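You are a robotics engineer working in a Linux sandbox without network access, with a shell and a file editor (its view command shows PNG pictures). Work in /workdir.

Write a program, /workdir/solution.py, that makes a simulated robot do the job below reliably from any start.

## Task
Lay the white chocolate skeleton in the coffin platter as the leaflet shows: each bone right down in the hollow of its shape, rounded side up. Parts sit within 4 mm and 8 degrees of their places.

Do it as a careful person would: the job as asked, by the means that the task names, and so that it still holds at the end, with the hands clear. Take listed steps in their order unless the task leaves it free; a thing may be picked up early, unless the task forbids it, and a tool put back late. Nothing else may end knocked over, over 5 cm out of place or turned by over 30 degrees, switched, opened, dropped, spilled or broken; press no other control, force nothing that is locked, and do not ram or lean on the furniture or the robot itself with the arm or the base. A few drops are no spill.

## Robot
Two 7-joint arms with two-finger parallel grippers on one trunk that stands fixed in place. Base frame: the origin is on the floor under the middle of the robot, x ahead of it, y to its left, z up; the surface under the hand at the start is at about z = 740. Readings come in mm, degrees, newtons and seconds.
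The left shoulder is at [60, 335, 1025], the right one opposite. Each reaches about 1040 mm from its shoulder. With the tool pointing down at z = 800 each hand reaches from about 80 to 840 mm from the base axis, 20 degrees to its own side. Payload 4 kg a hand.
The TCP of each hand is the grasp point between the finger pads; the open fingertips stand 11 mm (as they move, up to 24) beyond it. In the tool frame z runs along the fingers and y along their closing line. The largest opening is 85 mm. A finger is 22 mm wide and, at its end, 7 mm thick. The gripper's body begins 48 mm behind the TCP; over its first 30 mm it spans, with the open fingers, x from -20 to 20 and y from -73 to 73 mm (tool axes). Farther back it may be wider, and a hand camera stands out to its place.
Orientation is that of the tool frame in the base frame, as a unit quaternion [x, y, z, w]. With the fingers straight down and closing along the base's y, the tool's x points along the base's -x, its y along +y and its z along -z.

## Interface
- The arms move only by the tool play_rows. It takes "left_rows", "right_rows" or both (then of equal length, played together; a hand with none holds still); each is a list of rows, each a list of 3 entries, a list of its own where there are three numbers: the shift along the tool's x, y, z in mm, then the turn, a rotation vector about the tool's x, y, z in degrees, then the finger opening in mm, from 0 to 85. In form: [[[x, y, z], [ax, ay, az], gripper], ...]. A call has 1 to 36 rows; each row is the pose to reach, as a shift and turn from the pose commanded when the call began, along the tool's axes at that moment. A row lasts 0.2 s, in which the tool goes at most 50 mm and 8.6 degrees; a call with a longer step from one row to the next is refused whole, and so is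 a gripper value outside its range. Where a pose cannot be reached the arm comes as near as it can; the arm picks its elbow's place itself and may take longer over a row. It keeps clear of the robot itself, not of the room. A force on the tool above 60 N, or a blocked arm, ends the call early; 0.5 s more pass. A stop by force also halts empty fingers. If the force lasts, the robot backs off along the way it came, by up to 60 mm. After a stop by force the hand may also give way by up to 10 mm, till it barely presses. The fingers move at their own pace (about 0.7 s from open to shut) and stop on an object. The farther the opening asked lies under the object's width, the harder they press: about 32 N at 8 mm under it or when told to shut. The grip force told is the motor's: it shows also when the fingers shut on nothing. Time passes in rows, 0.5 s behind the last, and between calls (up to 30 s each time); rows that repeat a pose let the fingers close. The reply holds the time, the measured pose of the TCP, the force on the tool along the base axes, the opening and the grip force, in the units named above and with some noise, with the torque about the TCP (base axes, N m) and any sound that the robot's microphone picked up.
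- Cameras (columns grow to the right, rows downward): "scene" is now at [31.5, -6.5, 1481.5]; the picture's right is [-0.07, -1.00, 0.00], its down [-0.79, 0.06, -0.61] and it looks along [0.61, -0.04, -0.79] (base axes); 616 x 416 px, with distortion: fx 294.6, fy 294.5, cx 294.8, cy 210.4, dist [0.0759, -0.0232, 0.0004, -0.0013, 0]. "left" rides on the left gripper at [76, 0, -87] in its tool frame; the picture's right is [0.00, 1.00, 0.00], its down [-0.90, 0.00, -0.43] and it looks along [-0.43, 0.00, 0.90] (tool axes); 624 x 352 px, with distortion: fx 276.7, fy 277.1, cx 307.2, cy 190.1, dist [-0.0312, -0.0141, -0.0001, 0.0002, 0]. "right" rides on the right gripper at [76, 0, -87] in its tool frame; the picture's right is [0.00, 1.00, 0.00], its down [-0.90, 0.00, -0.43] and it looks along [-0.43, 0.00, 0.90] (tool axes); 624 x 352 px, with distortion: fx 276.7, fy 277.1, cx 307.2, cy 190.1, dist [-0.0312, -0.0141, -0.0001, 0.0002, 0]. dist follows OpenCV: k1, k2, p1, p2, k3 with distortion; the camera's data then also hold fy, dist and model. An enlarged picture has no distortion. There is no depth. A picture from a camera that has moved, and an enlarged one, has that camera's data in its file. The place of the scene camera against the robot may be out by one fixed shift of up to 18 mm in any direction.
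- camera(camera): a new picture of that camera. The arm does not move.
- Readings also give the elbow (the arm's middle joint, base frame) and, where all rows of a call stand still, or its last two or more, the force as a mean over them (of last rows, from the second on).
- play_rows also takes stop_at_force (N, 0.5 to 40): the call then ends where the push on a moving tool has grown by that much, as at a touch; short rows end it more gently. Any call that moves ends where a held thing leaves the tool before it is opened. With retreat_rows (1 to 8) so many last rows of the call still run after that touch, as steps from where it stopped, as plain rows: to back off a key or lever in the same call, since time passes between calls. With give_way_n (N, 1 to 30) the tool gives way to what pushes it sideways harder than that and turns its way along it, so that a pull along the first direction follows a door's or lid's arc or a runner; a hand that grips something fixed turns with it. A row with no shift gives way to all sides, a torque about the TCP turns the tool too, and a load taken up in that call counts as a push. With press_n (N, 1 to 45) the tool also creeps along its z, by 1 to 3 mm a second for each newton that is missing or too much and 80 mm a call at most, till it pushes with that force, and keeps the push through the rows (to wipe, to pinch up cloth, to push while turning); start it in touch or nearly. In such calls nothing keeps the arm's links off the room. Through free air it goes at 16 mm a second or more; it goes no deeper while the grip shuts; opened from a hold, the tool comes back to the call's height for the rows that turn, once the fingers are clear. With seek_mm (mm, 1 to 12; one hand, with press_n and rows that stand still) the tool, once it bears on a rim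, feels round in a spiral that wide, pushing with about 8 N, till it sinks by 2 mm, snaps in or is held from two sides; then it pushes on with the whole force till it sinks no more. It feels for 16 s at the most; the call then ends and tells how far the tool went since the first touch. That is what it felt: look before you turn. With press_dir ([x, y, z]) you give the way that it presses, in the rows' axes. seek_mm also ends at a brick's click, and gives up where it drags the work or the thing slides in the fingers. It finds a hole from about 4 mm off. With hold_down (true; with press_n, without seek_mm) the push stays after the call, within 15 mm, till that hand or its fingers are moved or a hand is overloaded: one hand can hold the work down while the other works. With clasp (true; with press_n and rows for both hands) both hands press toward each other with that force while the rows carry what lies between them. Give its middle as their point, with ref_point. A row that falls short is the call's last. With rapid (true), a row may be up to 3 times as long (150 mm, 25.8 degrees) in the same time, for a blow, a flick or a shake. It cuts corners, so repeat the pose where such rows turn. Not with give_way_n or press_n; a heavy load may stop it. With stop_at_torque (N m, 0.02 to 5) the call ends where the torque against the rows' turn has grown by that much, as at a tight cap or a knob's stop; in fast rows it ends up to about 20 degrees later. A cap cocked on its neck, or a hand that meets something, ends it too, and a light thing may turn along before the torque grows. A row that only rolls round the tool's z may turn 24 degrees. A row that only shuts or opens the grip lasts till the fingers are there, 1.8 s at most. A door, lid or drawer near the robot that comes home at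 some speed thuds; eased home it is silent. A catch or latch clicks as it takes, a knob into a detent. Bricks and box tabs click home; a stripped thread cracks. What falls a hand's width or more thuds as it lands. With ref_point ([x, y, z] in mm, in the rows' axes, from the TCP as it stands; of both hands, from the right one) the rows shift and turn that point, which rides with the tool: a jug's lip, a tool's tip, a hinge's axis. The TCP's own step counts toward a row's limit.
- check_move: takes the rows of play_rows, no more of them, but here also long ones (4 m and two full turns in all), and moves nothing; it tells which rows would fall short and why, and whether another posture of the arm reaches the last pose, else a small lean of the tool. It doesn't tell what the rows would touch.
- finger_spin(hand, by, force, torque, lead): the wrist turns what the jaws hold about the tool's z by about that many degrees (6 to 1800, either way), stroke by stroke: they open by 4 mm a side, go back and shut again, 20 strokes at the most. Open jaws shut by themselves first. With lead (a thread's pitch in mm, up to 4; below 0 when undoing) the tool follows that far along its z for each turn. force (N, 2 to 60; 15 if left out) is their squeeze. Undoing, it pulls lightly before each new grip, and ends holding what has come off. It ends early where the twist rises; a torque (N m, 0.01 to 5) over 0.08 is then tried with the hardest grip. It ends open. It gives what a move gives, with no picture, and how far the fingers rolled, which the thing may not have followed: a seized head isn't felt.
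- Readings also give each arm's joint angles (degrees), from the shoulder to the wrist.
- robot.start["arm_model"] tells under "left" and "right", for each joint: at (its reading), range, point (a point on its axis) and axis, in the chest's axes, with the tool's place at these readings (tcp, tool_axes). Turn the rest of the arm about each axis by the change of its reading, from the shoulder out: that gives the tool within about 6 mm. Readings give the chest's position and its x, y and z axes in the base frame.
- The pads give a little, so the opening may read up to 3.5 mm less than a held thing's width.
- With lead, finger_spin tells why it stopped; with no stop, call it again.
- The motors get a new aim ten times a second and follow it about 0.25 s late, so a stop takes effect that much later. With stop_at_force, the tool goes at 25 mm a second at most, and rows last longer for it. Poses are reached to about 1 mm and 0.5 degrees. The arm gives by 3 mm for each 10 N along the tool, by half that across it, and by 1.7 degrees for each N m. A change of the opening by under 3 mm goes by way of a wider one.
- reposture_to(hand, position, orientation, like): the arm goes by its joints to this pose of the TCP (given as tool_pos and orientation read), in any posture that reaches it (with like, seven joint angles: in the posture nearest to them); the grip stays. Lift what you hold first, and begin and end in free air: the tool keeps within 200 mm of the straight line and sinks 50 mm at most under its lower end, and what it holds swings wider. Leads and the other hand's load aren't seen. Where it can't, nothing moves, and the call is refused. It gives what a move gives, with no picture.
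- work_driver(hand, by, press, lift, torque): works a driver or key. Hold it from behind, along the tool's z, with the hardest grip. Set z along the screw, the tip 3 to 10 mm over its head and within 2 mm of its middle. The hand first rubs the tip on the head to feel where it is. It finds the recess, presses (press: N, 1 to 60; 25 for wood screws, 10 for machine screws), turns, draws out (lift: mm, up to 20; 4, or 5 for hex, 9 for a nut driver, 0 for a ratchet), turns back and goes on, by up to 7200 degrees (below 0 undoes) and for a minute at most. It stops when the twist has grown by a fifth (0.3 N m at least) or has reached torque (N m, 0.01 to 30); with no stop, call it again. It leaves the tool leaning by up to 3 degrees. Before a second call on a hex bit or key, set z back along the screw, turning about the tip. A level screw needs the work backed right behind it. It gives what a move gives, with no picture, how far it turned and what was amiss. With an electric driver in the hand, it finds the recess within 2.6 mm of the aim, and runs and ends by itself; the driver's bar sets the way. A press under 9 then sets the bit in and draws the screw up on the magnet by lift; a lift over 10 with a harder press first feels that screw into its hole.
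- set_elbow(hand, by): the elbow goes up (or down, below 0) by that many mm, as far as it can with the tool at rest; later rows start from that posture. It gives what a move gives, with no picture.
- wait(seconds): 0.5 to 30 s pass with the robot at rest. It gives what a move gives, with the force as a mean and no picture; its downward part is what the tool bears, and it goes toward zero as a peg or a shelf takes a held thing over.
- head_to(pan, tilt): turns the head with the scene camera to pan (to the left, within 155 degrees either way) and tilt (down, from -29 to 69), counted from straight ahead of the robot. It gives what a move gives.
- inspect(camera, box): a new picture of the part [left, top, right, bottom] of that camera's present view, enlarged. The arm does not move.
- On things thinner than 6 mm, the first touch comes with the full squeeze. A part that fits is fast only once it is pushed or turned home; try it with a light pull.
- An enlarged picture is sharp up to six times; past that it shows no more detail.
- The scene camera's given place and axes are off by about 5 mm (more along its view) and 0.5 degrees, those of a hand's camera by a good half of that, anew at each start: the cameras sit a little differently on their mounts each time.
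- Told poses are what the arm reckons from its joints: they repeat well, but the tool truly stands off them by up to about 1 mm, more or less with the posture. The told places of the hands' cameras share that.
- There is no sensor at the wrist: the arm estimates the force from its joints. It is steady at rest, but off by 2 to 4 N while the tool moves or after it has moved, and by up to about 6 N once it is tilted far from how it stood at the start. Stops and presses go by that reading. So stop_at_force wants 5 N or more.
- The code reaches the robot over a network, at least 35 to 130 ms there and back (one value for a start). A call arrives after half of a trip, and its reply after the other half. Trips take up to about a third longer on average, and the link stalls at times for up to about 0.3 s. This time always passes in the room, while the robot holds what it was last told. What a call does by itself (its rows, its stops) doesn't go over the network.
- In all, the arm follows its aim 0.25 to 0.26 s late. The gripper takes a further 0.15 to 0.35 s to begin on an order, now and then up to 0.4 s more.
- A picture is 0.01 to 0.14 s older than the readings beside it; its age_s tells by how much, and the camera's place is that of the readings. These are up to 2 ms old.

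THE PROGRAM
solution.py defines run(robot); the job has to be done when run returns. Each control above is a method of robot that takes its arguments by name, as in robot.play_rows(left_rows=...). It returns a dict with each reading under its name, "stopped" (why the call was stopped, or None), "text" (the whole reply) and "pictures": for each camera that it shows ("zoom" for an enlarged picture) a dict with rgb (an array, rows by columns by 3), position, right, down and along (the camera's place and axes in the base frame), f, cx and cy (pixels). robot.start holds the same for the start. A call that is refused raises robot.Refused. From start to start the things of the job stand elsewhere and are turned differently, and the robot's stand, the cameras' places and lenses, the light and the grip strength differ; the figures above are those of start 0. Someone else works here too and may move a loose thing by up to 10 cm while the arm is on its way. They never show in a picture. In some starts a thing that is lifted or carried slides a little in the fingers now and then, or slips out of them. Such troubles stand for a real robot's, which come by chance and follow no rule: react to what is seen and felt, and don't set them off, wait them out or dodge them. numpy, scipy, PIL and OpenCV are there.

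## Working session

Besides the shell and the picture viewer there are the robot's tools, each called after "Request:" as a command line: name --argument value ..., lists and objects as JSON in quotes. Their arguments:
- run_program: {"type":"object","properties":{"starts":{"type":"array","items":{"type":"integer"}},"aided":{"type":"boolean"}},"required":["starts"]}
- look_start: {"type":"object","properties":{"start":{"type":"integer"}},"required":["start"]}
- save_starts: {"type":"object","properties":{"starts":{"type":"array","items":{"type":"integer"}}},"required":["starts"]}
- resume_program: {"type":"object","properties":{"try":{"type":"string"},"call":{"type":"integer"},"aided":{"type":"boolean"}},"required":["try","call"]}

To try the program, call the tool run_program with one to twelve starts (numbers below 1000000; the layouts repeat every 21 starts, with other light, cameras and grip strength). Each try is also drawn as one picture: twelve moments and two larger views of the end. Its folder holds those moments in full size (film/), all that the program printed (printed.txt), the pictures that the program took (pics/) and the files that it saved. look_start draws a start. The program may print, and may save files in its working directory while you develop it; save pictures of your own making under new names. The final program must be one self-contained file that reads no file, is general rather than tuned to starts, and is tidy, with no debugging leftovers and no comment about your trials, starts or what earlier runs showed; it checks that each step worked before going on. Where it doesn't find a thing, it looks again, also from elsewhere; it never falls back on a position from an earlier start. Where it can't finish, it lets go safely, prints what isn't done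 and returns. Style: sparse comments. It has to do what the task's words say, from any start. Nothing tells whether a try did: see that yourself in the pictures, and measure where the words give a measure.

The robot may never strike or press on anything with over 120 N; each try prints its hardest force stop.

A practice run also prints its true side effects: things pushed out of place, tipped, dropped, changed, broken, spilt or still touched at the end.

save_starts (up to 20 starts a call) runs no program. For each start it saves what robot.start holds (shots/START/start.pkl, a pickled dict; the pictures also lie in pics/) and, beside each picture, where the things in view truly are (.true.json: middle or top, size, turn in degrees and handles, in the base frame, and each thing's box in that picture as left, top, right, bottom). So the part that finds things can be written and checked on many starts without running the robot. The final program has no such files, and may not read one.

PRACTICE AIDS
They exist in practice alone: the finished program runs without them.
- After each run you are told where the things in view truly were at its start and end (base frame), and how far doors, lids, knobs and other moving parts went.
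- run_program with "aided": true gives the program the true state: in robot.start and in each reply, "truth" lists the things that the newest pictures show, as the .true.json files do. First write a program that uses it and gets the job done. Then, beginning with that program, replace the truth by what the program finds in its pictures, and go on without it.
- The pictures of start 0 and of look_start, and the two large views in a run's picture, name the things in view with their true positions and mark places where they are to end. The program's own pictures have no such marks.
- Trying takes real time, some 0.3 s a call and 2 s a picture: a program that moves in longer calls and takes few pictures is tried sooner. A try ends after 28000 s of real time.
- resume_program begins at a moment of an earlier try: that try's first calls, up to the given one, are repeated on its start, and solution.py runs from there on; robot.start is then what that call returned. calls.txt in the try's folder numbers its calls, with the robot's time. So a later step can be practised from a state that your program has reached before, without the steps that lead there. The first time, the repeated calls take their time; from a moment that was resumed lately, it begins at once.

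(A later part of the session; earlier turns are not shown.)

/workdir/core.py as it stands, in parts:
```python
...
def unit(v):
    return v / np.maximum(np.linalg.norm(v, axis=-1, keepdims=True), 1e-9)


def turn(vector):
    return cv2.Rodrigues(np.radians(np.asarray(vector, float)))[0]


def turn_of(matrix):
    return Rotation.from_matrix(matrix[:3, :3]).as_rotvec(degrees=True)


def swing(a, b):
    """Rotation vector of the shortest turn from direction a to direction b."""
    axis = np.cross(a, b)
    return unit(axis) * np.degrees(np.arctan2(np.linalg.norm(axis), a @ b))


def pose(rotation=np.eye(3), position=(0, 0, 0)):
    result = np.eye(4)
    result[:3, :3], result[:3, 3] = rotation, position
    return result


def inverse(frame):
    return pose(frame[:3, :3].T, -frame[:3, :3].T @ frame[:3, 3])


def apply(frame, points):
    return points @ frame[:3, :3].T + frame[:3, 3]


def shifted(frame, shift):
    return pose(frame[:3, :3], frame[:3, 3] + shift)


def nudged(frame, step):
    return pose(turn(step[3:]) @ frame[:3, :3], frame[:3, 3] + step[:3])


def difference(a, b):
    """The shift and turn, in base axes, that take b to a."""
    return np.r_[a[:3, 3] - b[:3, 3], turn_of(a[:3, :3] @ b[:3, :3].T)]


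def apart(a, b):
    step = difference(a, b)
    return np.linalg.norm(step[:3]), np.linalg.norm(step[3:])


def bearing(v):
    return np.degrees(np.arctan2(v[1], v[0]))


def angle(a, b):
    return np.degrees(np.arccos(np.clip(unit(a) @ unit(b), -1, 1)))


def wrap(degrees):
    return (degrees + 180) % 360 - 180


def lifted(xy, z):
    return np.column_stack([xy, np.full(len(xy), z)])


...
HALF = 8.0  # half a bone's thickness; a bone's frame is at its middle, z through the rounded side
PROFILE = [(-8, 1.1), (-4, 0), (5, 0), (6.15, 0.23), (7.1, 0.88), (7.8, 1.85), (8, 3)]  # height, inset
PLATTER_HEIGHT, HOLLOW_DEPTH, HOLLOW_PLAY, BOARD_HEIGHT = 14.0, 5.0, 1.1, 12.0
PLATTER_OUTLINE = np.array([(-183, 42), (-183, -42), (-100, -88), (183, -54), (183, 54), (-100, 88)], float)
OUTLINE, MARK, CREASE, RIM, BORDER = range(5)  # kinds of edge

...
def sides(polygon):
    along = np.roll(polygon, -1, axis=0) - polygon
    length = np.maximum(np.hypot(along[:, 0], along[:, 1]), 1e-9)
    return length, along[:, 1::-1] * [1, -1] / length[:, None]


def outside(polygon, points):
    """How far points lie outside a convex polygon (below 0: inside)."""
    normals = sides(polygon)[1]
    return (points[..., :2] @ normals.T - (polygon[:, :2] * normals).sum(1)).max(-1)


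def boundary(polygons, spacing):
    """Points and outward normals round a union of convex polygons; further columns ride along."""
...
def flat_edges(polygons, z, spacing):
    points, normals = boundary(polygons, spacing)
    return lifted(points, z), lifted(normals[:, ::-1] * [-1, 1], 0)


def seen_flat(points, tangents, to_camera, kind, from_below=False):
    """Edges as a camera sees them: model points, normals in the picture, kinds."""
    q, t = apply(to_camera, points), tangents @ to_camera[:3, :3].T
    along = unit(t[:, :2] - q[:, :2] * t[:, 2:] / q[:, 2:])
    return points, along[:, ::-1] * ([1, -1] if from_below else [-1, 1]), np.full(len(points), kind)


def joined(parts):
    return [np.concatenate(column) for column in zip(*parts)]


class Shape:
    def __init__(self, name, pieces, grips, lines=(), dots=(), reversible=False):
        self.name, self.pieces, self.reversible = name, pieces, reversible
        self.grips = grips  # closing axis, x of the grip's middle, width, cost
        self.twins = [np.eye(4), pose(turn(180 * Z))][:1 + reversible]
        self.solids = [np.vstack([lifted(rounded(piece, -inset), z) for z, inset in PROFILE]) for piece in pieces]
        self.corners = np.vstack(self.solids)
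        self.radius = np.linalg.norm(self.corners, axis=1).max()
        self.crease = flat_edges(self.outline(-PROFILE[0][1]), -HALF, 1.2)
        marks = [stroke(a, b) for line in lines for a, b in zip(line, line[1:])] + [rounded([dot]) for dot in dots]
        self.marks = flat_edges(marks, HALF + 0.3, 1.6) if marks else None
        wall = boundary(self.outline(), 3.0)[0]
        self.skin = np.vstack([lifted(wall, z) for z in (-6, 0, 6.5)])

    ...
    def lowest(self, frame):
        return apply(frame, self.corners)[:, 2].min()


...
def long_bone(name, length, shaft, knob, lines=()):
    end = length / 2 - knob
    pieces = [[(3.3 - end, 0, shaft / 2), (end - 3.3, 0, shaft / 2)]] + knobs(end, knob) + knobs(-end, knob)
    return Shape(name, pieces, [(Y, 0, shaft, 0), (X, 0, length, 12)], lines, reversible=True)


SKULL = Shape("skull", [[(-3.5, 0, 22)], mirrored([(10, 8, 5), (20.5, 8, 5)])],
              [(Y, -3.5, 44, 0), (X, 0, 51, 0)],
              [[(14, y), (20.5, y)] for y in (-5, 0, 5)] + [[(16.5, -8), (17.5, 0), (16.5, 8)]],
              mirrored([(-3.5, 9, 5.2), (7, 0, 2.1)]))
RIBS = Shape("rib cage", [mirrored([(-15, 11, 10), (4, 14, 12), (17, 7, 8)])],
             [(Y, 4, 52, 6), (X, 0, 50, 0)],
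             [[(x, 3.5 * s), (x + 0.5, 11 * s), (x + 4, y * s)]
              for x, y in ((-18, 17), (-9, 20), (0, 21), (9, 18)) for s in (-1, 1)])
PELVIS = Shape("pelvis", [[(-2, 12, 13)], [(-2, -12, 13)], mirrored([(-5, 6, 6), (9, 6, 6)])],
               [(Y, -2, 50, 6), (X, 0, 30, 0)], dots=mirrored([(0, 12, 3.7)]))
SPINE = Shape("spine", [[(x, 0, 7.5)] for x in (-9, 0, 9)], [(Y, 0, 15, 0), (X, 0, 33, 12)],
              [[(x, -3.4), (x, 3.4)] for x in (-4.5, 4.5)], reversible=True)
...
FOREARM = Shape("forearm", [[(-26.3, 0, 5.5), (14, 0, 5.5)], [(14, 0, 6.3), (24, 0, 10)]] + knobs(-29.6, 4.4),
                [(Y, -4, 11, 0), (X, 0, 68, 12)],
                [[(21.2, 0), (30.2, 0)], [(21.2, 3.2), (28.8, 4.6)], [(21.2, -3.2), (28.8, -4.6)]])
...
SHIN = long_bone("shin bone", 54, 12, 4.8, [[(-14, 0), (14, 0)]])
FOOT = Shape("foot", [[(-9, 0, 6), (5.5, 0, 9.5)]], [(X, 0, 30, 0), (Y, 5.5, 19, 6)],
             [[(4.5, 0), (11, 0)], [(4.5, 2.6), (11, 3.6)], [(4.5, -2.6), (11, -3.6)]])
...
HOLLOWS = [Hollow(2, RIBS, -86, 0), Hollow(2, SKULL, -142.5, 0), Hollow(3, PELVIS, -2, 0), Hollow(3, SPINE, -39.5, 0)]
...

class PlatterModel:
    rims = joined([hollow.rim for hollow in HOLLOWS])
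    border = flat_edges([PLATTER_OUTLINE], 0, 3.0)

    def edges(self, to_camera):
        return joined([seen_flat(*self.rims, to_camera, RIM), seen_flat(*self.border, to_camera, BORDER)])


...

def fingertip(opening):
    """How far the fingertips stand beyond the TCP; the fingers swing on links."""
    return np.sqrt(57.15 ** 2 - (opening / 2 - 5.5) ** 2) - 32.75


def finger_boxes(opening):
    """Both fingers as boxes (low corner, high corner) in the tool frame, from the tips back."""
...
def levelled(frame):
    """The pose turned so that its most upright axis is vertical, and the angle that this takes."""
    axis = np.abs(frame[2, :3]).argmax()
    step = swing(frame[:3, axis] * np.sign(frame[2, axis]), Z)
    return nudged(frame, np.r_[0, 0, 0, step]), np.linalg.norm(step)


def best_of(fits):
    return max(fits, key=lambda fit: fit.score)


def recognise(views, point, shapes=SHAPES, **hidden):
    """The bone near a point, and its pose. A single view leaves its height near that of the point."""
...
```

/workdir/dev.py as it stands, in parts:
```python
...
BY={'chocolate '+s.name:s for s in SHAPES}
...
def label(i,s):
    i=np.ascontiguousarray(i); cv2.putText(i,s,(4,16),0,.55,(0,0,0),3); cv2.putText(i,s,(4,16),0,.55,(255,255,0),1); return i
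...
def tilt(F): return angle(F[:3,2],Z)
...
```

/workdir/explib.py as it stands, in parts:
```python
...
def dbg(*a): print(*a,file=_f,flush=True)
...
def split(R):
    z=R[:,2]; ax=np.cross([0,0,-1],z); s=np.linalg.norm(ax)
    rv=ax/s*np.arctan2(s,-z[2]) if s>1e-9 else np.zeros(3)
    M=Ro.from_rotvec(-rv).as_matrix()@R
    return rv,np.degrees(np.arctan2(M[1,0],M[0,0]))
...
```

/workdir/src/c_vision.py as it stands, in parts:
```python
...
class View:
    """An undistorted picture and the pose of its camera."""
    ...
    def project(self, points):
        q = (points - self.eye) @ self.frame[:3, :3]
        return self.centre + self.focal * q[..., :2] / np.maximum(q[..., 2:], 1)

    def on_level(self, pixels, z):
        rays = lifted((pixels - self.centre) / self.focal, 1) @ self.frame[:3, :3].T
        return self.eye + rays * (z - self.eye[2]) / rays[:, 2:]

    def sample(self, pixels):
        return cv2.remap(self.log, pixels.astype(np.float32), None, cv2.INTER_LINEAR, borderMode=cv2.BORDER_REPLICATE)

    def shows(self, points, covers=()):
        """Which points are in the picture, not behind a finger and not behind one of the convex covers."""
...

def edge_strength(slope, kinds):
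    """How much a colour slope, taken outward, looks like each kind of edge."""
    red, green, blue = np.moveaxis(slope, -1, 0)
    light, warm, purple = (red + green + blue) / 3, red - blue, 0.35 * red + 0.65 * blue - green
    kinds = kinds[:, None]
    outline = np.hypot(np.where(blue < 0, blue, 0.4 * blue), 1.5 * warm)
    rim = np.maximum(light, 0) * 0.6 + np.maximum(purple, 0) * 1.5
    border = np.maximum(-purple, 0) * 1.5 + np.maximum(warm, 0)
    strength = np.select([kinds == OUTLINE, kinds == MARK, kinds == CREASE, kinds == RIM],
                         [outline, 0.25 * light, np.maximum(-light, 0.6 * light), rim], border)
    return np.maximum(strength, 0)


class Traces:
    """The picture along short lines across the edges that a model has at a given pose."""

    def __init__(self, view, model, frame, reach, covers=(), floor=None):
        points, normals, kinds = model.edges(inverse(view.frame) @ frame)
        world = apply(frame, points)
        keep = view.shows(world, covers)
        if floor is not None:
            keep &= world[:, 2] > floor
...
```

View /workdir/pics/a.png

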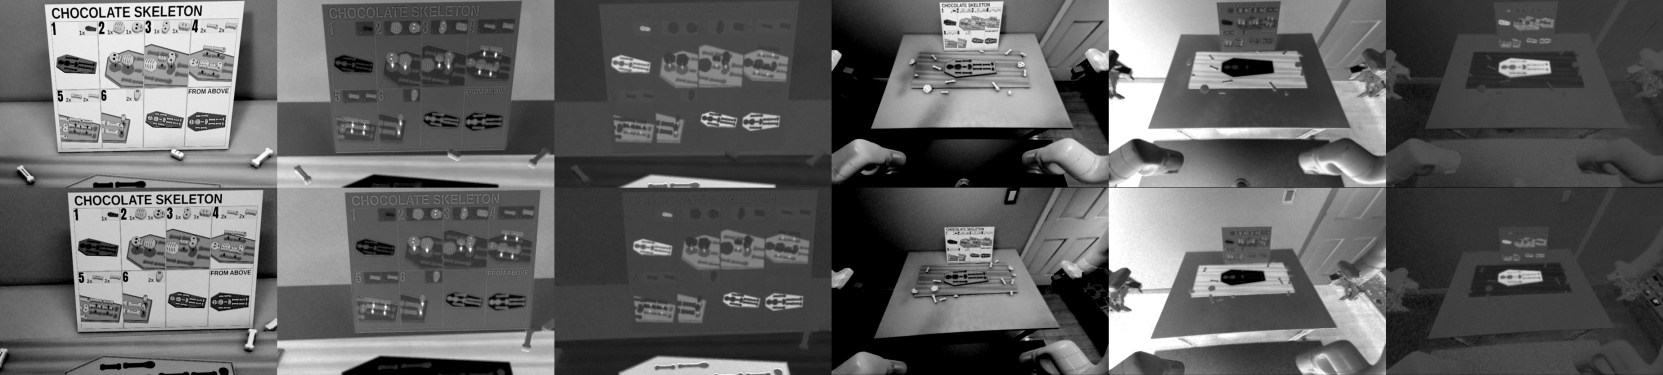

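```bash
cd /workdir
python3 - <<'E'
s=open('/workdir/src/b_shapes.py').read()
s=s.replace("[(-8, 1.1), (-4, 0), (5, 0), (6.15, 0.23), (7.1, 0.88), (7.8, 1.85), (8, 3)]","[(-8, 1.15), (-6, 0), (5.5, 0), (6.45, 0.2), (7.25, 0.8), (7.8, 1.65), (8, 2.7)]")
s=s.replace("[(-15, 11, 10), (4, 14, 12), (17, 7, 8)]","[(-14, 10.2, 11), (4.5, 13, 13), (17, 7, 8)]")
s=s.replace("OUTLINE, MARK, CREASE, RIM, BORDER = range(5)","OUTLINE, MARK, CREASE, RIM, BORDER, WOOD = range(6)")
s=s.replace("OUTLINE, MARK,","BOARD_OUTLINE = np.array([(-390, -165), (390, -165), (390, 165), (-390, 165)], float)\nLEAFLET_OUTLINE = np.array([(0, -211), (300, -211), (300, 211), (0, 211)], float)\nLEAFLET_LEAN = turn(-60 * Y)\nOUTLINE, MARK,",1)
s=s.replace("# closing axis, x of the grip's middle, width, cost","# closing axis, x of the grip's middle, width, half the length of wall it holds, cost")
for a,b in [("[(Y, 0, shaft, 0), (X, 0, length, 12)]","[(Y, 0, shaft, 9, 0), (X, 0, length, 3.7, 12)]"),
 ("[(Y, -3.5, 44, 0), (X, 0, 51, 0)]","[(Y, -3.5, 44, 0, 3), (X, 0, 51, 2, 0)]"),
 ("[(Y, 4, 52, 6), (X, 0, 50, 0)]","[(Y, 4.5, 52, 0, 8), (X, 0, 50, 7, 0)]"),
 ("[(Y, -2, 50, 6), (X, 0, 30, 0)]","[(Y, -2, 50, 0, 6), (X, 0, 30, 10, 0)]"),
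 ("[(Y, 0, 15, 0), (X, 0, 33, 12)]","[(Y, 0, 15, 9, 0), (X, 0, 33, 0, 12)]"),
 ("[(Y, -4, 11, 0), (X, 0, 68, 12)]","[(Y, -4, 11, 9, 0), (X, 0, 68, 0, 12)]"),
 ("[(X, 0, 30, 0), (Y, 5.5, 19, 6)]","[(X, 0, 30, 0, 0), (Y, 5.5, 19, 0, 3)]")]:
    assert a in s,a; s=s.replace(a,b)
a=s.index("class PlatterModel"); b=s.index("def fingertip")
s=s[:a]+'''class Flat:
    """A model whose edges all lie in its top face."""

    def __init__(self, parts):
        self.parts = parts

    def edges(self, to_camera):
        return joined([seen_flat(*part, to_camera, kind) for kind, part in self.parts.items()])


PLATTER = Flat({RIM: joined([hollow.rim for hollow in HOLLOWS]), BORDER: flat_edges([PLATTER_OUTLINE], 0, 3.0)})
BOARD = Flat({WOOD: flat_edges([BOARD_OUTLINE], 0, 5.0)})


'''+s[b:]
open('/workdir/src/b_shapes.py','w').write(s)
s=open('/workdir/src/c_vision.py').read()
a=s.index("def edge_strength"); b=s.index("class Traces")
s=s[:a]+'''def channels(log):
    """Blue, warmth and purpleness of logarithmic colours: they show the bones, the board and the platter."""
    red, green, blue = np.moveaxis(log, -1, 0)
    return blue, red - blue, 0.35 * red + 0.65 * blue - green


def edge_strength(slope, kinds):
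    """How much a colour slope, taken outward, looks like each kind of edge."""
    blue, warm, purple = channels(slope)
    light = slope.mean(-1)
    looks = {OUTLINE: np.hypot(np.where(blue < 0, blue, 0.4 * blue), 1.5 * warm),
             MARK: 0.25 * light,
             CREASE: np.maximum(-light, 0.6 * light),
             RIM: 0.6 * np.maximum(light, 0) + 1.5 * np.maximum(purple, 0),
             BORDER: 1.5 * np.maximum(-purple, 0) + np.maximum(warm, 0),
             WOOD: -slope[..., 0]}
    return np.maximum(np.select([kinds[:, None] == kind for kind in looks], list(looks.values())), 0)


'''+s[b:]
open('/workdir/src/c_vision.py','w').write(s)
E
cat > src/e_survey.py <<'E'
# ---------------------------------------------------------------- finding things on the table

def sweep(view, channel, outline, start, span, yaws):
    """Level shift and turn of a flat outline that has the most of a colour just inside it, and that contrast."""
    points, normals = boundary([outline], sides(outline)[0].sum() / 64)
    radius = np.linalg.norm(outline, axis=1).max()
    frame, contrast = start, 0.0
    for step in (16, 8, 4, 2):
        ticks = np.arange(-span, span + 1, step)
        shifts = lifted(np.array(list(itertools.product(ticks, ticks))), 0)
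        band, yaw_step = normals * max(0.75 * step, 5), np.degrees(step / radius)
        trials = []
        for yaw in np.arange(-yaws, yaws + 1e-6, yaw_step):
            turned = nudged(frame, np.r_[0, 0, 0, 0, 0, yaw])
            inner, outer = (channels(view.sample(view.project(apply(turned, lifted(ring, 0)) + shifts[:, None])))[channel]
                            for ring in (points - band, points + band))
            scores = np.clip(inner - outer, -0.3, 0.3).mean(1) / 0.3
            trials.append((scores.max(), shifted(turned, shifts[scores.argmax()])))
        contrast, frame = max(trials, key=lambda trial: trial[0])
        span, yaws = 1.5 * step, 1.5 * yaw_step
    return frame, contrast


def purple_patches(view):
    """Pixels of each purple patch, the largest first."""
    purple = channels(view.log)[2]
    labels, count = ndimage.label(purple > np.median(purple) + 0.25)
    return sorted((np.argwhere(labels == label)[:, ::-1] for label in range(1, count + 1)), key=len, reverse=True)


def find_platter(view, level):
    found = [sweep(view, 2, PLATTER_OUTLINE, pose(position=view.on_level(patch, level).mean(0)), 64, 180)
             for patch in purple_patches(view)[:3]]
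    frame, contrast = max(found, key=lambda pair: pair[1], default=(None, 0))
    return frame if contrast > 0.65 else None


def find_board(view, platter):
    frame, contrast = sweep(view, 1, BOARD_OUTLINE, shifted(platter, -PLATTER_HEIGHT * Z), 224, 90)
    return frame if contrast > 0.55 else None


def find_leaflet(view, platter, table):
    prints = [patch for patch in purple_patches(view) if len(patch) > 5 and
              outside(PLATTER_OUTLINE, apply(inverse(platter), view.on_level(patch, platter[2, 3]))).min() > 20]
    if not prints:
        return None
    middle = view.on_level(np.median(np.vstack(prints), axis=0)[None], table + 130)[0]
    frame, contrast = sweep(view, 0, LEAFLET_OUTLINE, pose(LEAFLET_LEAN, middle - (75, 0, 130)), 176, 45)
    return frame if contrast > 0.45 else None


def pale_spots(view, board, margin):
    """For each spot near the board that is paler than its surroundings, its points at about a bone's height."""
    half = BOARD_OUTLINE.max(0) + margin
    xs, ys = np.meshgrid(np.arange(-half[0], half[0], 2.0), np.arange(-half[1], half[1], 2.0))
    points = apply(board, np.dstack([xs, ys, np.full(xs.shape, 4.0)]))
    blue = view.sample(view.project(points))[..., 2]
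    ground = cv2.medianBlur(np.clip((blue - 2.7) * 85, 0, 255).astype(np.uint8), 55) / 85 + 2.7
    ground = np.maximum(ground, ndimage.grey_opening(blue, size=(33, 33)))
    pale = ndimage.binary_closing((blue - ground > 0.18) & view.shows(points), iterations=2)
    labels, count = ndimage.label(ndimage.binary_opening(pale, np.ones((3, 3))))
    return [points[labels == label] for label in range(1, count + 1)]


def box_points(low, high, spacing):
    ticks = [np.linspace(a, b, int(np.ceil((b - a) / spacing)) + 1) for a, b in zip(low, high)]
    points = np.array(list(itertools.product(*ticks)))
    return points[(np.isclose(points, low) | np.isclose(points, high)).any(1)]


@functools.cache
def hand_points(opening):
    """Points all over the fingers, the gripper's body, the cameras and the wrist, in the tool frame."""
    body = [((-38, -45, -140), (38, 45, -70)), ((-46, -46, -300), (46, 46, -140)), ((-64, -22, -135), (-38, 22, -80)),
            ((58, -18, -112), (97, 18, -76)), ((40, -48, -180), (82, 48, -130))]
    spacings = [3.7, 3.7, 4.5, 4.5, 8, 8, 14, 14] + [26] * len(body)
    return np.vstack([box_points(*box, spacing) for box, spacing in zip([*finger_boxes(opening), *body], spacings)])


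class Ground:
    """All that a hand must keep clear of: upright prisms on the table, and the leaflet."""

    def __init__(self, table, board, platter, leaflet, bones):
        self.table, self.leaflet, self.prisms = table, leaflet, []
        self.add(apply(board, lifted(BOARD_OUTLINE, 0)), 1.5)
        self.add(apply(platter, lifted(PLATTER_OUTLINE, 0)), 1.5)
        for bone in bones:
            for solid in bone.shape.solids:
                self.add(apply(bone.frame, solid), 0.5 if bone.hollow else 2.5)
        self.circles = np.array([prism[0] for prism in self.prisms])

    def add(self, points, margin):
        middle = points[:, :2].mean(0)
        polygon = cv2.convexHull((points[:, :2] - middle).round(2).astype(np.float32))[:, 0] + middle
        normals = sides(polygon)[1]
        circle = *middle, np.linalg.norm(polygon - middle, axis=1).max() + margin
        self.prisms.append((circle, normals.T, (polygon * normals).sum(1) + margin, points[:, 2].max()))

    def heights(self, points):
        heights = np.full(len(points), self.table)
        middle = points[:, :2].mean(0)
        radius = np.linalg.norm(points[:, :2] - middle, axis=1).max()
        for index in np.flatnonzero(np.linalg.norm(self.circles[:, :2] - middle, axis=1) < self.circles[:, 2] + radius):
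            _, normals, limits, top = self.prisms[index]
            heights[(points[:, :2] @ normals < limits).all(1) & (heights < top)] = top
        return heights

    def clearance(self, points):
        if self.leaflet is not None:
            local = apply(inverse(self.leaflet), points)
            if (outside(LEAFLET_OUTLINE, local[local[:, 2] < 10]) < 12).any():
                return -np.inf
        low = points[points[:, 2] < max(self.table + 65, points[:, 2].min() + 1)]
        return (low[:, 2] - self.heights(low)).min()


E
cat > src/f_arm.py <<'E'
# ---------------------------------------------------------------- arms

DOWN = np.diag([1.0, -1.0, -1.0])
TIP = 20 * Z  # about where a bone is held, in the tool frame


class Trouble(Exception):
    """A step did not work out."""


def tool_axes(yaw, lean=(0, 0, 0)):
    return turn(lean) @ turn(yaw * Z) @ DOWN


def yaw_and_lean(frame):
    lean = swing(-Z, frame[:3, 2])
    return bearing(turn(-lean) @ frame[:3, 0]), lean


def zoom_box(lens, camera, points):
    """The box of a camera's plain picture that holds the points, in that picture's proportions."""
    q = apply(inverse(camera), points)
    flat = np.clip(q[:, :2] / np.maximum(q[:, 2:], 1), -1.2, 1.2)
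    k1, k2 = lens.get("dist", (0, 0))[:2]
    squared = (flat ** 2).sum(1, keepdims=True)
    pixels = flat * (1 + k1 * squared + k2 * squared ** 2) * lens["f"] + (lens["cx"], lens["cy"])
    size = np.array(lens["rgb"].shape[1::-1])
    low, high = pixels.min(0).clip(0, size), pixels.max(0).clip(0, size)
    half = size / 2 * max(((high - low) / size).max(), 1 / 6)
    middle = np.clip((low + high) / 2, half, size - half)
    return np.r_[middle - half, middle + half].round().astype(int).tolist()


def ball(point, radius):
    return point + radius * unit(np.array([way for way in itertools.product((-1, 0, 1), repeat=3) if any(way)]))


class Arm:
    def __init__(self, robot, side):
        self.robot, self.side, self.sign = robot, side, 1 if side == "left" else -1
        self.reply = start = robot.start
        model = start["arm_model"][side]
        joints = np.array([model["point"][1], model["point"][3], model["point"][5], model["tcp"]])
        self.upper, self.fore, self.hand = np.linalg.norm(np.diff(joints, axis=0), axis=1)
        self.shoulder = np.r_[model["point"][0][:2], joints[0, 2]] + start["chest position"]
        self.aim, self.opening = self.measured(), 85.0  # as commanded
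        self.lens = start["pictures"][side]
        self.mount = pose(self.aim[:3, :3].T @ View(self.lens).told[:3, :3], (76, 0, -87))
        self.correction = np.eye(4)  # of the camera on its mount
        self.offset = np.zeros(3)  # of the tool as the pictures place it, against its readings
        self.home = pose(tool_axes(-40 * self.sign), self.shoulder + (270, 190 * self.sign, -25))

    def read(self, name):
        return np.array(self.reply[f"{self.side}_{name}"])

    def measured(self):
        return pose(Rotation.from_quat(self.read("orientation")).as_matrix(), self.read("tool_pos"))

    @property
    def tool(self):
        return shifted(self.aim, self.offset)

    def posture(self, frames):
        """Stretch, wrist bend, forearm twist, hand roll and elbow of tool poses, with the elbow on top."""
        x, y, z, position = np.moveaxis(frames[..., :3, :], -1, 0)
        span = position - self.hand * z - self.shoulder
        stretch = np.linalg.norm(span, axis=-1, keepdims=True)
        along = (self.upper ** 2 - self.fore ** 2 + stretch ** 2) / (2 * stretch)
        hinge = unit(np.cross(Z, span))
        elbow = unit(span) * along + np.cross(unit(span), hinge) * np.sqrt(np.maximum(self.upper ** 2 - along ** 2, 0))
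        forearm = unit(span - elbow)
        axis = unit(np.cross(forearm, z))
        bend, twist = (np.degrees(np.arccos(np.clip((a * b).sum(-1), -1, 1))) for a, b in ((forearm, z), (axis, hinge)))
        roll = np.degrees(np.arctan2((axis * x).sum(-1), -(axis * y).sum(-1)))
        return stretch[..., 0], bend, twist, roll, elbow + self.shoulder

    def strain(self, frames, slack=0):
        """0 for easy tool poses, more toward the joints' ends, and infinite where out of reach."""
        stretch, bend, twist, roll, _ = self.posture(frames)
        spare = np.array([(self.upper + self.fore - 10 - stretch) / 30, (stretch - 300) / 80, (110 - bend) / 15,
                          (bend - 18) / 15, (105 - twist) / 30, (166 - np.abs(roll)) / 25])
        return np.where((spare > -slack).all(0), 5 * (np.clip(1 - spare, 0, 1) ** 2).sum(0), np.inf)

    def path(self, start, goal, step=45):
        """Poses along a straight line, with the hand turning the way that its last joint allows."""
        (yaw, lean), (last_yaw, last_lean) = yaw_and_lean(start), yaw_and_lean(goal)
        rolls = self.posture(np.array([start, goal]))[3]
        if apart(start, self.tool)[1] < 1:
            actual = -self.sign * self.read("joint angles")[6]
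            rolls[0] = actual + wrap(rolls[0] - actual)
        spin = rolls[1] - rolls[0] + wrap(last_yaw - yaw - rolls[1] + rolls[0])
        first, last = apply(start, TIP), apply(goal, TIP)
        count = int(max(np.linalg.norm(last - first) / step, (abs(spin) + np.linalg.norm(last_lean - lean)) / 8.2)) + 1
        poses = []
        for part in np.arange(1, count + 1) / count:
            axes = tool_axes(yaw + part * spin, lean + part * (last_lean - lean))
            poses.append(pose(axes, first + part * (last - first) - axes @ TIP))
        return poses

    def play(self, poses, **options):
        """Moves through the poses; returns why it stopped early, if it did."""
        poses = [shifted(frame, -self.offset) for frame in poses]
        for first in range(0, len(poses), 36):
            part = poses[first:first + 36]
            steps = [inverse(self.aim) @ frame for frame in part]
            rows = [[step[:3, 3].round(3).tolist(), turn_of(step).round(3).tolist(), self.opening] for step in steps]
            self.reply = self.robot.play_rows(**{f"{self.side}_rows": rows}, **options)
            error = difference(self.measured(), part[-1])
            note(self.side, "play", len(rows), part[-1][:3, 3], error, self.read("joint angles"), self.read("ft_force"), self.read("opening"), self.read("gripper_force"), self.reply["t"], self.reply["stopped"], [line for line in self.reply["text"].split("\n") if "sound" in line or "reach" in line])  # DEV
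            if self.reply["stopped"]:
                self.aim = self.measured()
                return self.reply["stopped"]
            if np.linalg.norm(error[:3]) > 8 or np.linalg.norm(error[3:]) > 3:
                self.aim = self.measured()
                return "the arm fell short"
            self.aim = nudged(part[-1], (0.0 if options else 0.15) * error)
        return None

    def move(self, goal, step=45, **options):
        return self.play(self.path(self.tool, goal, step) + [goal], **options)

    def grip(self, opening):
        self.opening = float(np.clip(opening, 0, 85))
        self.play([self.tool] * 2)

    def raise_elbow(self):
        elbow = self.posture(self.aim)[4]
        span = unit(apply(self.aim, -self.hand * Z) - self.shoulder)
        if angle(np.cross(span, elbow - self.shoulder), np.cross(span, self.read("elbow") - self.shoulder)) > 45:
            rise = elbow[2] - self.read("elbow")[2]
            if rise > 30:
                self.reply = self.robot.set_elbow(hand=self.side, by=float(min(0.85 * rise, 300)))
                note("elbow", rise, self.read("joint angles"), difference(self.measured(), self.aim), self.reply["t"])  # DEV

    def look(self, points):
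        box = zoom_box(self.lens, self.tool @ self.mount @ self.correction, points)
        view = View(self.robot.inspect(camera=self.side, box=box)["pictures"]["zoom"], self.correction)
        view.tool, view.opening = view.told @ inverse(self.mount), float(self.read("opening"))
        self.offset = self.offset + 0.2 * (view.tool[:3, 3] - self.read("tool_pos") - self.offset)
        keep(view)  # DEV
        return view


E
cat > src/g_plan.py <<'E'
# ---------------------------------------------------------------- choosing a grasp

PITCHES = np.arange(-60, 61, 5)
ROLLS = np.array([0, -0.5, 0.5, -1, 1])  # as parts of the most that is allowed
RELEASE_GAP = 2.0


class Bone:
    def __init__(self, shape, frame, hollow=None):
        self.shape, self.frame, self.hollow = shape, frame, hollow


class Goal:
    """A pose to let a bone go at: in a hollow, or on the table for a new grasp."""

    def __init__(self, frame, hollow=None, cost=0.0):
        self.frame, self.hollow, self.cost = frame, hollow, cost


class Plan:
    def __init__(self, arm, goal, width, gap, hold, pick, place, cost):
        self.arm, self.goal, self.width, self.gap, self.cost = arm, goal, width, gap, cost
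        self.hold = hold  # the bone in the tool frame
        self.pick, self.place = pick, place  # tool poses


def way_up(tool):
    """The steepest direction that runs along the finger pads."""
    return unit(Z - tool[2, 1] * tool[:3, 1])


def rolled(frame, axis, middle, limit):
    """A bone's pose with each of the small sideways leans that the pads or the bone's own weight take out again."""
    pivot, hinge = apply(frame, middle), unit(np.cross(frame[:3, :3] @ axis, Z))
    leans = [turn(hinge * roll * limit) for roll in ROLLS]
    return np.array([pose(lean, pivot - lean @ pivot) @ frame for lean in leans])


def reachable_grasps(arms, bone, goals, rough):
    """Ways to hold the bone with which an arm reaches both it and a goal, the easiest first."""
    shape, found = bone.shape, []
    grips = shape.grips + [(Z, 0, 2 * HALF, 6, 0)]
    for (axis, x, width, wall, cost), sign in itertools.product(grips, (1, -1)):
        closing, middle = sign * axis, x * X
        if abs(bone.frame[2, :3] @ axis) > 0.7:
            continue
        down = unit(closing * (bone.frame[2, :3] @ closing) - bone.frame[2, :3])
        fingers = [turn(closing * pitch) @ down for pitch in PITCHES]
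        tools = np.array([pose(np.column_stack([np.cross(closing, z), closing, z]), middle - fingertip(width) * z)
                          for z in fingers])

        def easiest(frame, limit, price):
            frames = rolled(frame, axis, middle, limit)
            poses = frames[:, None] @ tools
            lean = np.degrees(np.arccos(np.clip(-poses[..., 2, 2], -1, 1)))
            costs = np.where(lean < 58, 0.1 * lean + 0.004 * lean ** 2, np.inf) + price * limit * np.abs(ROLLS)[:, None]
            costs = np.array([costs + arm.strain(poses) for arm in arms])
            return costs.min(1), frames[costs.argmin(1)]

        pick_costs, sources = easiest(bone.frame, 24 if rough else min(10, np.degrees(5 / width)), 1.2)
        for goal in goals:
            if abs(goal.frame[2, :3] @ axis) > 0.1:
                continue
            goal_costs, ends = easiest(goal.frame, min(7, np.degrees(1.2 / (shape.corners @ axis).max())), 1.5)
            totals = cost + goal.cost + pick_costs + goal_costs
            found += [(totals[a, p], arms[a], goal, tools[p], sources[a, p], ends[a, p], axis, middle, width, wall)
                      for a, p in np.argwhere(np.isfinite(totals))]
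    return sorted(found, key=lambda grasp: grasp[0])


def plan_move(arms, ground, bone, goals, rough=False):
    """The best plan that takes the bone to one of the goals with the hand clear of all else, or None."""
    best, misses = None, {}
    for cost, arm, goal, tool, source, end, axis, middle, width, wall in reachable_grasps(arms, bone, goals, rough):
        if best and cost + 1 > best.cost:
            break
        key = (source @ tool).tobytes()
        if misses.get(key, 0) >= 4:
            continue
        misses[key] = misses.get(key, 0) + 1
        across, upward = (X, Y) if axis[2] else (np.cross(axis, Z), Z)
        contact = np.array([middle + a * across + b * upward
                            for a in np.linspace(-wall, wall, 7) for b in np.arange(-5.75, 5.5, 0.5)])
        bulges = bone.shape.skin[np.abs(bone.shape.skin @ axis) > width / 2 + 0.7]

        def room(frame, gap, rises=(0,)):
            hand = np.vstack([hand_points(width + 2 * gap), hand_points(width)[:120]])
            return min(ground.clearance(apply(frame, hand) + rise * way_up(frame)) for rise in rises) - 1.2

        for aside, gap in itertools.product((0, -3, 3, -6, 6), (6, 3)):
            extra = 0.5 * abs(aside) + 6 - gap
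            if best and cost + extra > best.cost:
                continue
            depth = 5.0
            for _ in range(3):
                grasp = tool @ pose(position=(aside, 0, depth))
                spare = min(room(source @ grasp, gap), room(end @ grasp, RELEASE_GAP))
                if not -12 < spare < 0:
                    break
                depth += (spare - 0.05) / min(-(source @ grasp)[2, 2], -(end @ grasp)[2, 2])
            if spare < 0 or room(source @ grasp, gap, (6, 14, 25)) < 0:
                continue
            touched, struck = ((np.abs(q[:, 0]) < 11 + margin) & (q[:, 2] < fingertip(width) + max(margin, 0))
                               for q, margin in ((apply(inverse(grasp), contact), -1), (apply(inverse(grasp), bulges), 1)))
            held = 11.5 * touched.mean()
            total = cost + extra + 2 * max(0, 7 - held)
            if held > 3.2 and not struck.any() and (not best or total < best.cost):
                best = Plan(arm, goal, width, gap, inverse(grasp), source @ grasp, end @ grasp, total)
    return best


def seats(platter, hollows):
    return [Goal(shifted(platter @ hollow.seat @ twin, 0.7 * Z), hollow)
            for hollow in hollows for twin in hollow.shape.twins]


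def free_spots(arms, ground, board):
    """Level, empty places on or just beside the board that suit both arms, the best first."""
    half = BOARD_OUTLINE.max(0) + 105
    spots = apply(board, lifted(np.array(list(itertools.product(*(np.arange(-h, h + 1, 30) for h in half)))), 0))
    disc = lifted(np.array([p for p in itertools.product(range(-96, 97, 8), repeat=2) if np.hypot(*p) <= 96]), 0)
    rated = []
    for spot in spots:
        awkward = max(abs(np.linalg.norm((spot - arm.shoulder)[:2]) - 520) for arm in arms)
        if awkward < 200:
            level = ground.heights(spot[None])[0]
            free = np.linalg.norm(disc[ground.heights(spot + disc) != level], axis=1).min(initial=96)
            if free >= 48:
                rated.append((0.25 * awkward - free, np.r_[spot[:2], level]))
    chosen = []
    for _, spot in sorted(rated, key=lambda pair: pair[0]):
        if all(np.linalg.norm(spot - other) > 80 for other in chosen):
            chosen.append(spot)
    return chosen[:3]


def resting_turns(bone):
    """Attitudes to set a bone down in, with their costs: first nearer to upright, then as it lies."""
    up = bone.frame[2, :3]
    face = levelled(bone.frame)[0][2, :3].round()
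    if face[2] < 0:
        ups = [-X] if bone.shape is SKULL else [X] if bone.shape in (RIBS, PELVIS) else [Y, -Y]
    else:
        ups = [Z]
    better = []
    for new_up in ups:
        axis = np.cross(new_up, up)
        hinge = np.where(np.abs(axis) == np.abs(axis).max(), np.sign(axis), 0)
        for short in (0, 10, 20) if angle(new_up, up) > 20 and not new_up[0] else (0,):
            better.append((turn(swing(turn(short * hinge) @ new_up, Z)), 0.6 * short))
    return [better] if face[2] > 0 else [better, [(levelled(bone.frame)[0][:3, :3], 0)]]


def plan_next(arms, ground, board, platter, bone, hollows):
    """Straight into a hollow if that can be done well; else to a free spot, turned toward upright."""
    direct = plan_move(arms, ground, bone, seats(platter, hollows)) if bone.frame[2, 2] > 0.7 else None
    if direct and direct.cost < 40:
        return direct
    spots = free_spots(arms, ground, board)
    for attitudes, rough, spot in itertools.product(resting_turns(bone), (False, True), spots):
        goals = []
        for (attitude, cost), yaw in itertools.product(attitudes, range(0, 360, 30)):
            frame = pose(turn(yaw * Z) @ attitude)
            goals.append(Goal(shifted(frame, spot + (1 - bone.shape.lowest(frame)) * Z), cost=cost))
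        for _ in range(6):
            plan = plan_move(arms, ground, bone, goals, rough)
            if not plan:
                break
            flat = pose(levelled(plan.goal.frame)[0][:3, :3])
            if flat[2, 2] < 0.7:
                return plan
            rested = Bone(bone.shape, shifted(flat, spot + HALF * Z))
            then = plan_move(arms, ground, rested, seats(platter, hollows))
            if then:
                return direct if direct and direct.cost < then.cost + 15 else plan
            goals = [goal for goal in goals if apart(goal.frame, plan.goal.frame)[1] > 25]
    return direct


E
cat > devlog.py <<'E'


import pickle as _pickle
import time as _time
np.set_printoptions(precision=2, suppress=True, linewidth=250)
_log = {"file": None, "views": [], "t0": _time.time(), "on": False}


def note(*a):
    if _log["on"]:
        _log["file"] = _log["file"] or open("dbg.txt", "w")
        print(f"{_time.time() - _log['t0']:.0f}", *[round(float(x), 2) if isinstance(x, (float, np.floating)) else x for x in a], file=_log["file"], flush=True)


def keep(view):
    view.number = len(_log["views"])
    _log["views"].append(view.number)
    if _log["on"]:
        with open("views.pkl", "ab") as f:
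            _pickle.dump(("view", {k: v for k, v in vars(view).items() if k != "log"}), f)


def keep_fit(tag, fit, views, **more):
    rivals = [g for g in getattr(fit, "rivals", []) if g.model is not fit.model or min(apart(fit.frame, g.frame @ t)[1] for t in g.model.twins) > 40]
    note("FIT", tag, [v.number for v in views], getattr(fit.model, "name", "flat"), fit.frame[:3, 3], "yaw", bearing(fit.frame[:3, 0]), "tilt", angle(fit.frame[:3, 2], Z),
         "score", fit.score, fit.count, "share", fit.share, *(("2nd", best_of(rivals).score) if rivals else ()), *[x for kv in more.items() for x in kv])
    if _log["on"]:
        with open("views.pkl", "ab") as f:
            _pickle.dump(("fit", dict(tag=tag, name=getattr(fit.model, "name", "platter" if fit.model is PLATTER else "board"), frame=fit.frame, views=[v.number for v in views], share=fit.share, more=more)), f)
E
cat > build.sh <<'E'
#!/bin/bash
# build.sh        -> development solution.py (logs to dbg.txt, views.pkl) and core.py
# build.sh final  -> clean solution.py
cd /workdir; cat src/[a-h]_*.py devlog.py > core.py
if [ "$1" = final ]; then cat src/[a-h]_*.py | grep -v '# DEV$' > solution.py
else (cat core.py; echo '_log["on"] = True'; cat "$@" /dev/null) > solution.py; fi
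E
./build.sh
cat > t6.py <<'E'
from dev import *
import json,sys
class R: pass
def layout(s):
    T={}
    for c in ['scene','left','right']:
        for t in json.load(open(f'shots/{s}/pics/000_{c}.true.json'))['things']: T[(t['name'],tuple(t['centre']))]=t
    T=list(T.values()); p=T[0]; platter=pose(turn(Z*p['yaw']),np.array(p['centre'])+7*Z)
    b=[t for t in T if 'board' in t['name']]; board=pose(turn(-90*Z),np.array(b[0]['centre'])+6*Z if b else platter[:3,3]+[0,2,-14])
    bones=[]
    for t in T:
        if t['name'] not in BY: continue
        c=np.array(t['centre']); Rm=turn(Z*t['yaw'])
        if t['tilt']>=80: Rm=Rm@turn(X*t['tilt'])
        elif t['tilt']:
            d=c-board[:3,3]; out=X*np.sign(d[0]) if abs(d[0])-165>abs(d[1])-390 else Y*np.sign(d[1]); Rm=turn(np.cross(Z,out)*t['tilt'])@Rm
        bones.append(Bone(BY[t['name']],pose(Rm,c)))
    return platter,board,pose(LEAFLET_LEAN,board[:3,3]+[190,-50,-12]),bones
if __name__=='__main__':
  for s in map(int,sys.argv[1:]):
    r=R(); r.start=pickle.load(open(f'shots/{s}/start.pkl','rb')); arms=[Arm(r,'left'),Arm(r,'right')]
    platter,board,leaf,bones=layout(s); out=[]; t0=time.time()
    for h in HOLLOWS:
        b=[b for b in bones if b.shape is h.shape and not b.hollow][0]; o=f"{b.shape.name[:4]}"+(f"T{tilt(b.frame):.0f}" if tilt(b.frame)>1 else '')
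        for k in range(5):
            g=Ground(740.,board,platter,leaf,[x for x in bones if x is not b])
            p=plan_next(arms,g,board,platter,b,[x for x in HOLLOWS if x.shape is h.shape and all(y.hollow is not x for y in bones)])
            if not p: o+=f' NONE{b.frame[:3,3]}'; bones.remove(b); break
            o+=f" {p.arm.side[0]}{p.width:.0f}:{180-tilt(p.pick):.0f}/{180-tilt(p.place):.0f}c{p.cost:.0f}"
            f=levelled(p.goal.frame)[0]
            if p.goal.hollow: b.frame=f; b.hollow=p.goal.hollow; break
            b.frame=shifted(f,Z*(g.heights(f[None,:3,3])[0]-b.shape.lowest(f)))
        if k or not p or p.cost>22: out.append(o)
    print(s,round(time.time()-t0),'s',' | '.join(out),flush=True)
E
export OMP_NUM_THREADS=1; python3 t6.py $(seq 0 10) > /tmp/a & python3 t6.py $(seq 11 20) > /tmp/b; wait; cat /tmp/a /tmp/b
```

```text
0 1 s pelvT29 l50:10/39c21 r30:0/0c2
1 0 s 
2 2 s shin r54:0/0c14 r12:0/0c0
3 1 s skul r44:30/30c24 | uppe r44:25/25c27
4 2 s foreT22 r11:11/32c20 l11:0/0c0 | thigT17 r12:10/26c26 | foot l19:0/0c3 r30:0/0c0
5 9 s rib T22 l52:31/50c33 l50:0/0c3 | spin r15:25/25c29 | uppe r44:20/20c27 | foreT180 l68:35/45c41 l68:45/45c40 l11:10/11c15 | thig NONE[ 889. -258.  748.] | footT39 l30:35/32c36 | footT90 r30:0/0c2 r30:35/45c27 r30:0/0c0
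6 6 s shinT180 l54:40/40c42 l54:35/45c40 l12:0/0c0 | foot NONE[ 848. -300.  748.]
7 5 s spin NONE[ 848. -351.  748.] | foreT90 r68:40/40c43 l11:0/0c0 | shin l12:21/20c22
8 1 s shinT90 l54:40/40c39 r12:0/0c0
9 18 s uppe NONE[ 721. -447.  748.] | shin r54:0/0c15 r12:0/0c0 | foot l30:30/30c22
10 6 s uppe NONE[ 845. -238.  748.] | footT180 r30:40/40c28 r30:40/40c27 r30:0/0c0
11 2 s uppeT180 r44:30/50c42 r44:30/50c41 l11:0/0c0
12 1 s foreT90 l68:40/40c39 r11:0/0c0
13 23 s rib  r50:25/25c12 r50:5/5c1 | spinT90 r16:19/15c31 r33:20/50c43 r15:0/0c0 | uppeT180 r44:30/50c42 r44:30/50c41 l11:0/0c0 | uppeT30 r11:21/34c59 r11:15/15c18 | shin l12:5/5c8 r12:0/0c0 | foot r19:15/15c8 r30:0/0c0
14 7 s thig NONE[ 841. -300.  748.] | shinT90 l54:30/40c55 r12:0/0c0
15 24 s rib  l52:21/20c30 | skul l44:35/35c28 | uppe r44:30/30c33 | foreT90 l68:40/40c39 l11:0/0c0 | foot NONE[520. 358. 748.] | foot r19:0/0c4 r30:0/0c0
16 2 s 
17 6 s spinT90 r33:15/15c19 r33:25/45c42 r15:0/0c0 | shin l12:22/20c31 | footT90 l30:30/40c30 r30:5/5c2
18 4 s thigT15 r12:31/41c24 r12:0/0c0 | shin r54:0/0c15 l12:0/0c0 | footT180 r30:40/40c29 r30:40/40c27 l30:0/0c0
19 12 s uppeT90 NONE[ 836. -350.  748.] | footT90 r30:40/40c32 r30:0/0c0 | foot r19:0/0c3 r30:0/0c0
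20 37 s fore NONE[467.  -8. 748.] | foot l19:0/0c10 r30:0/0c0
```

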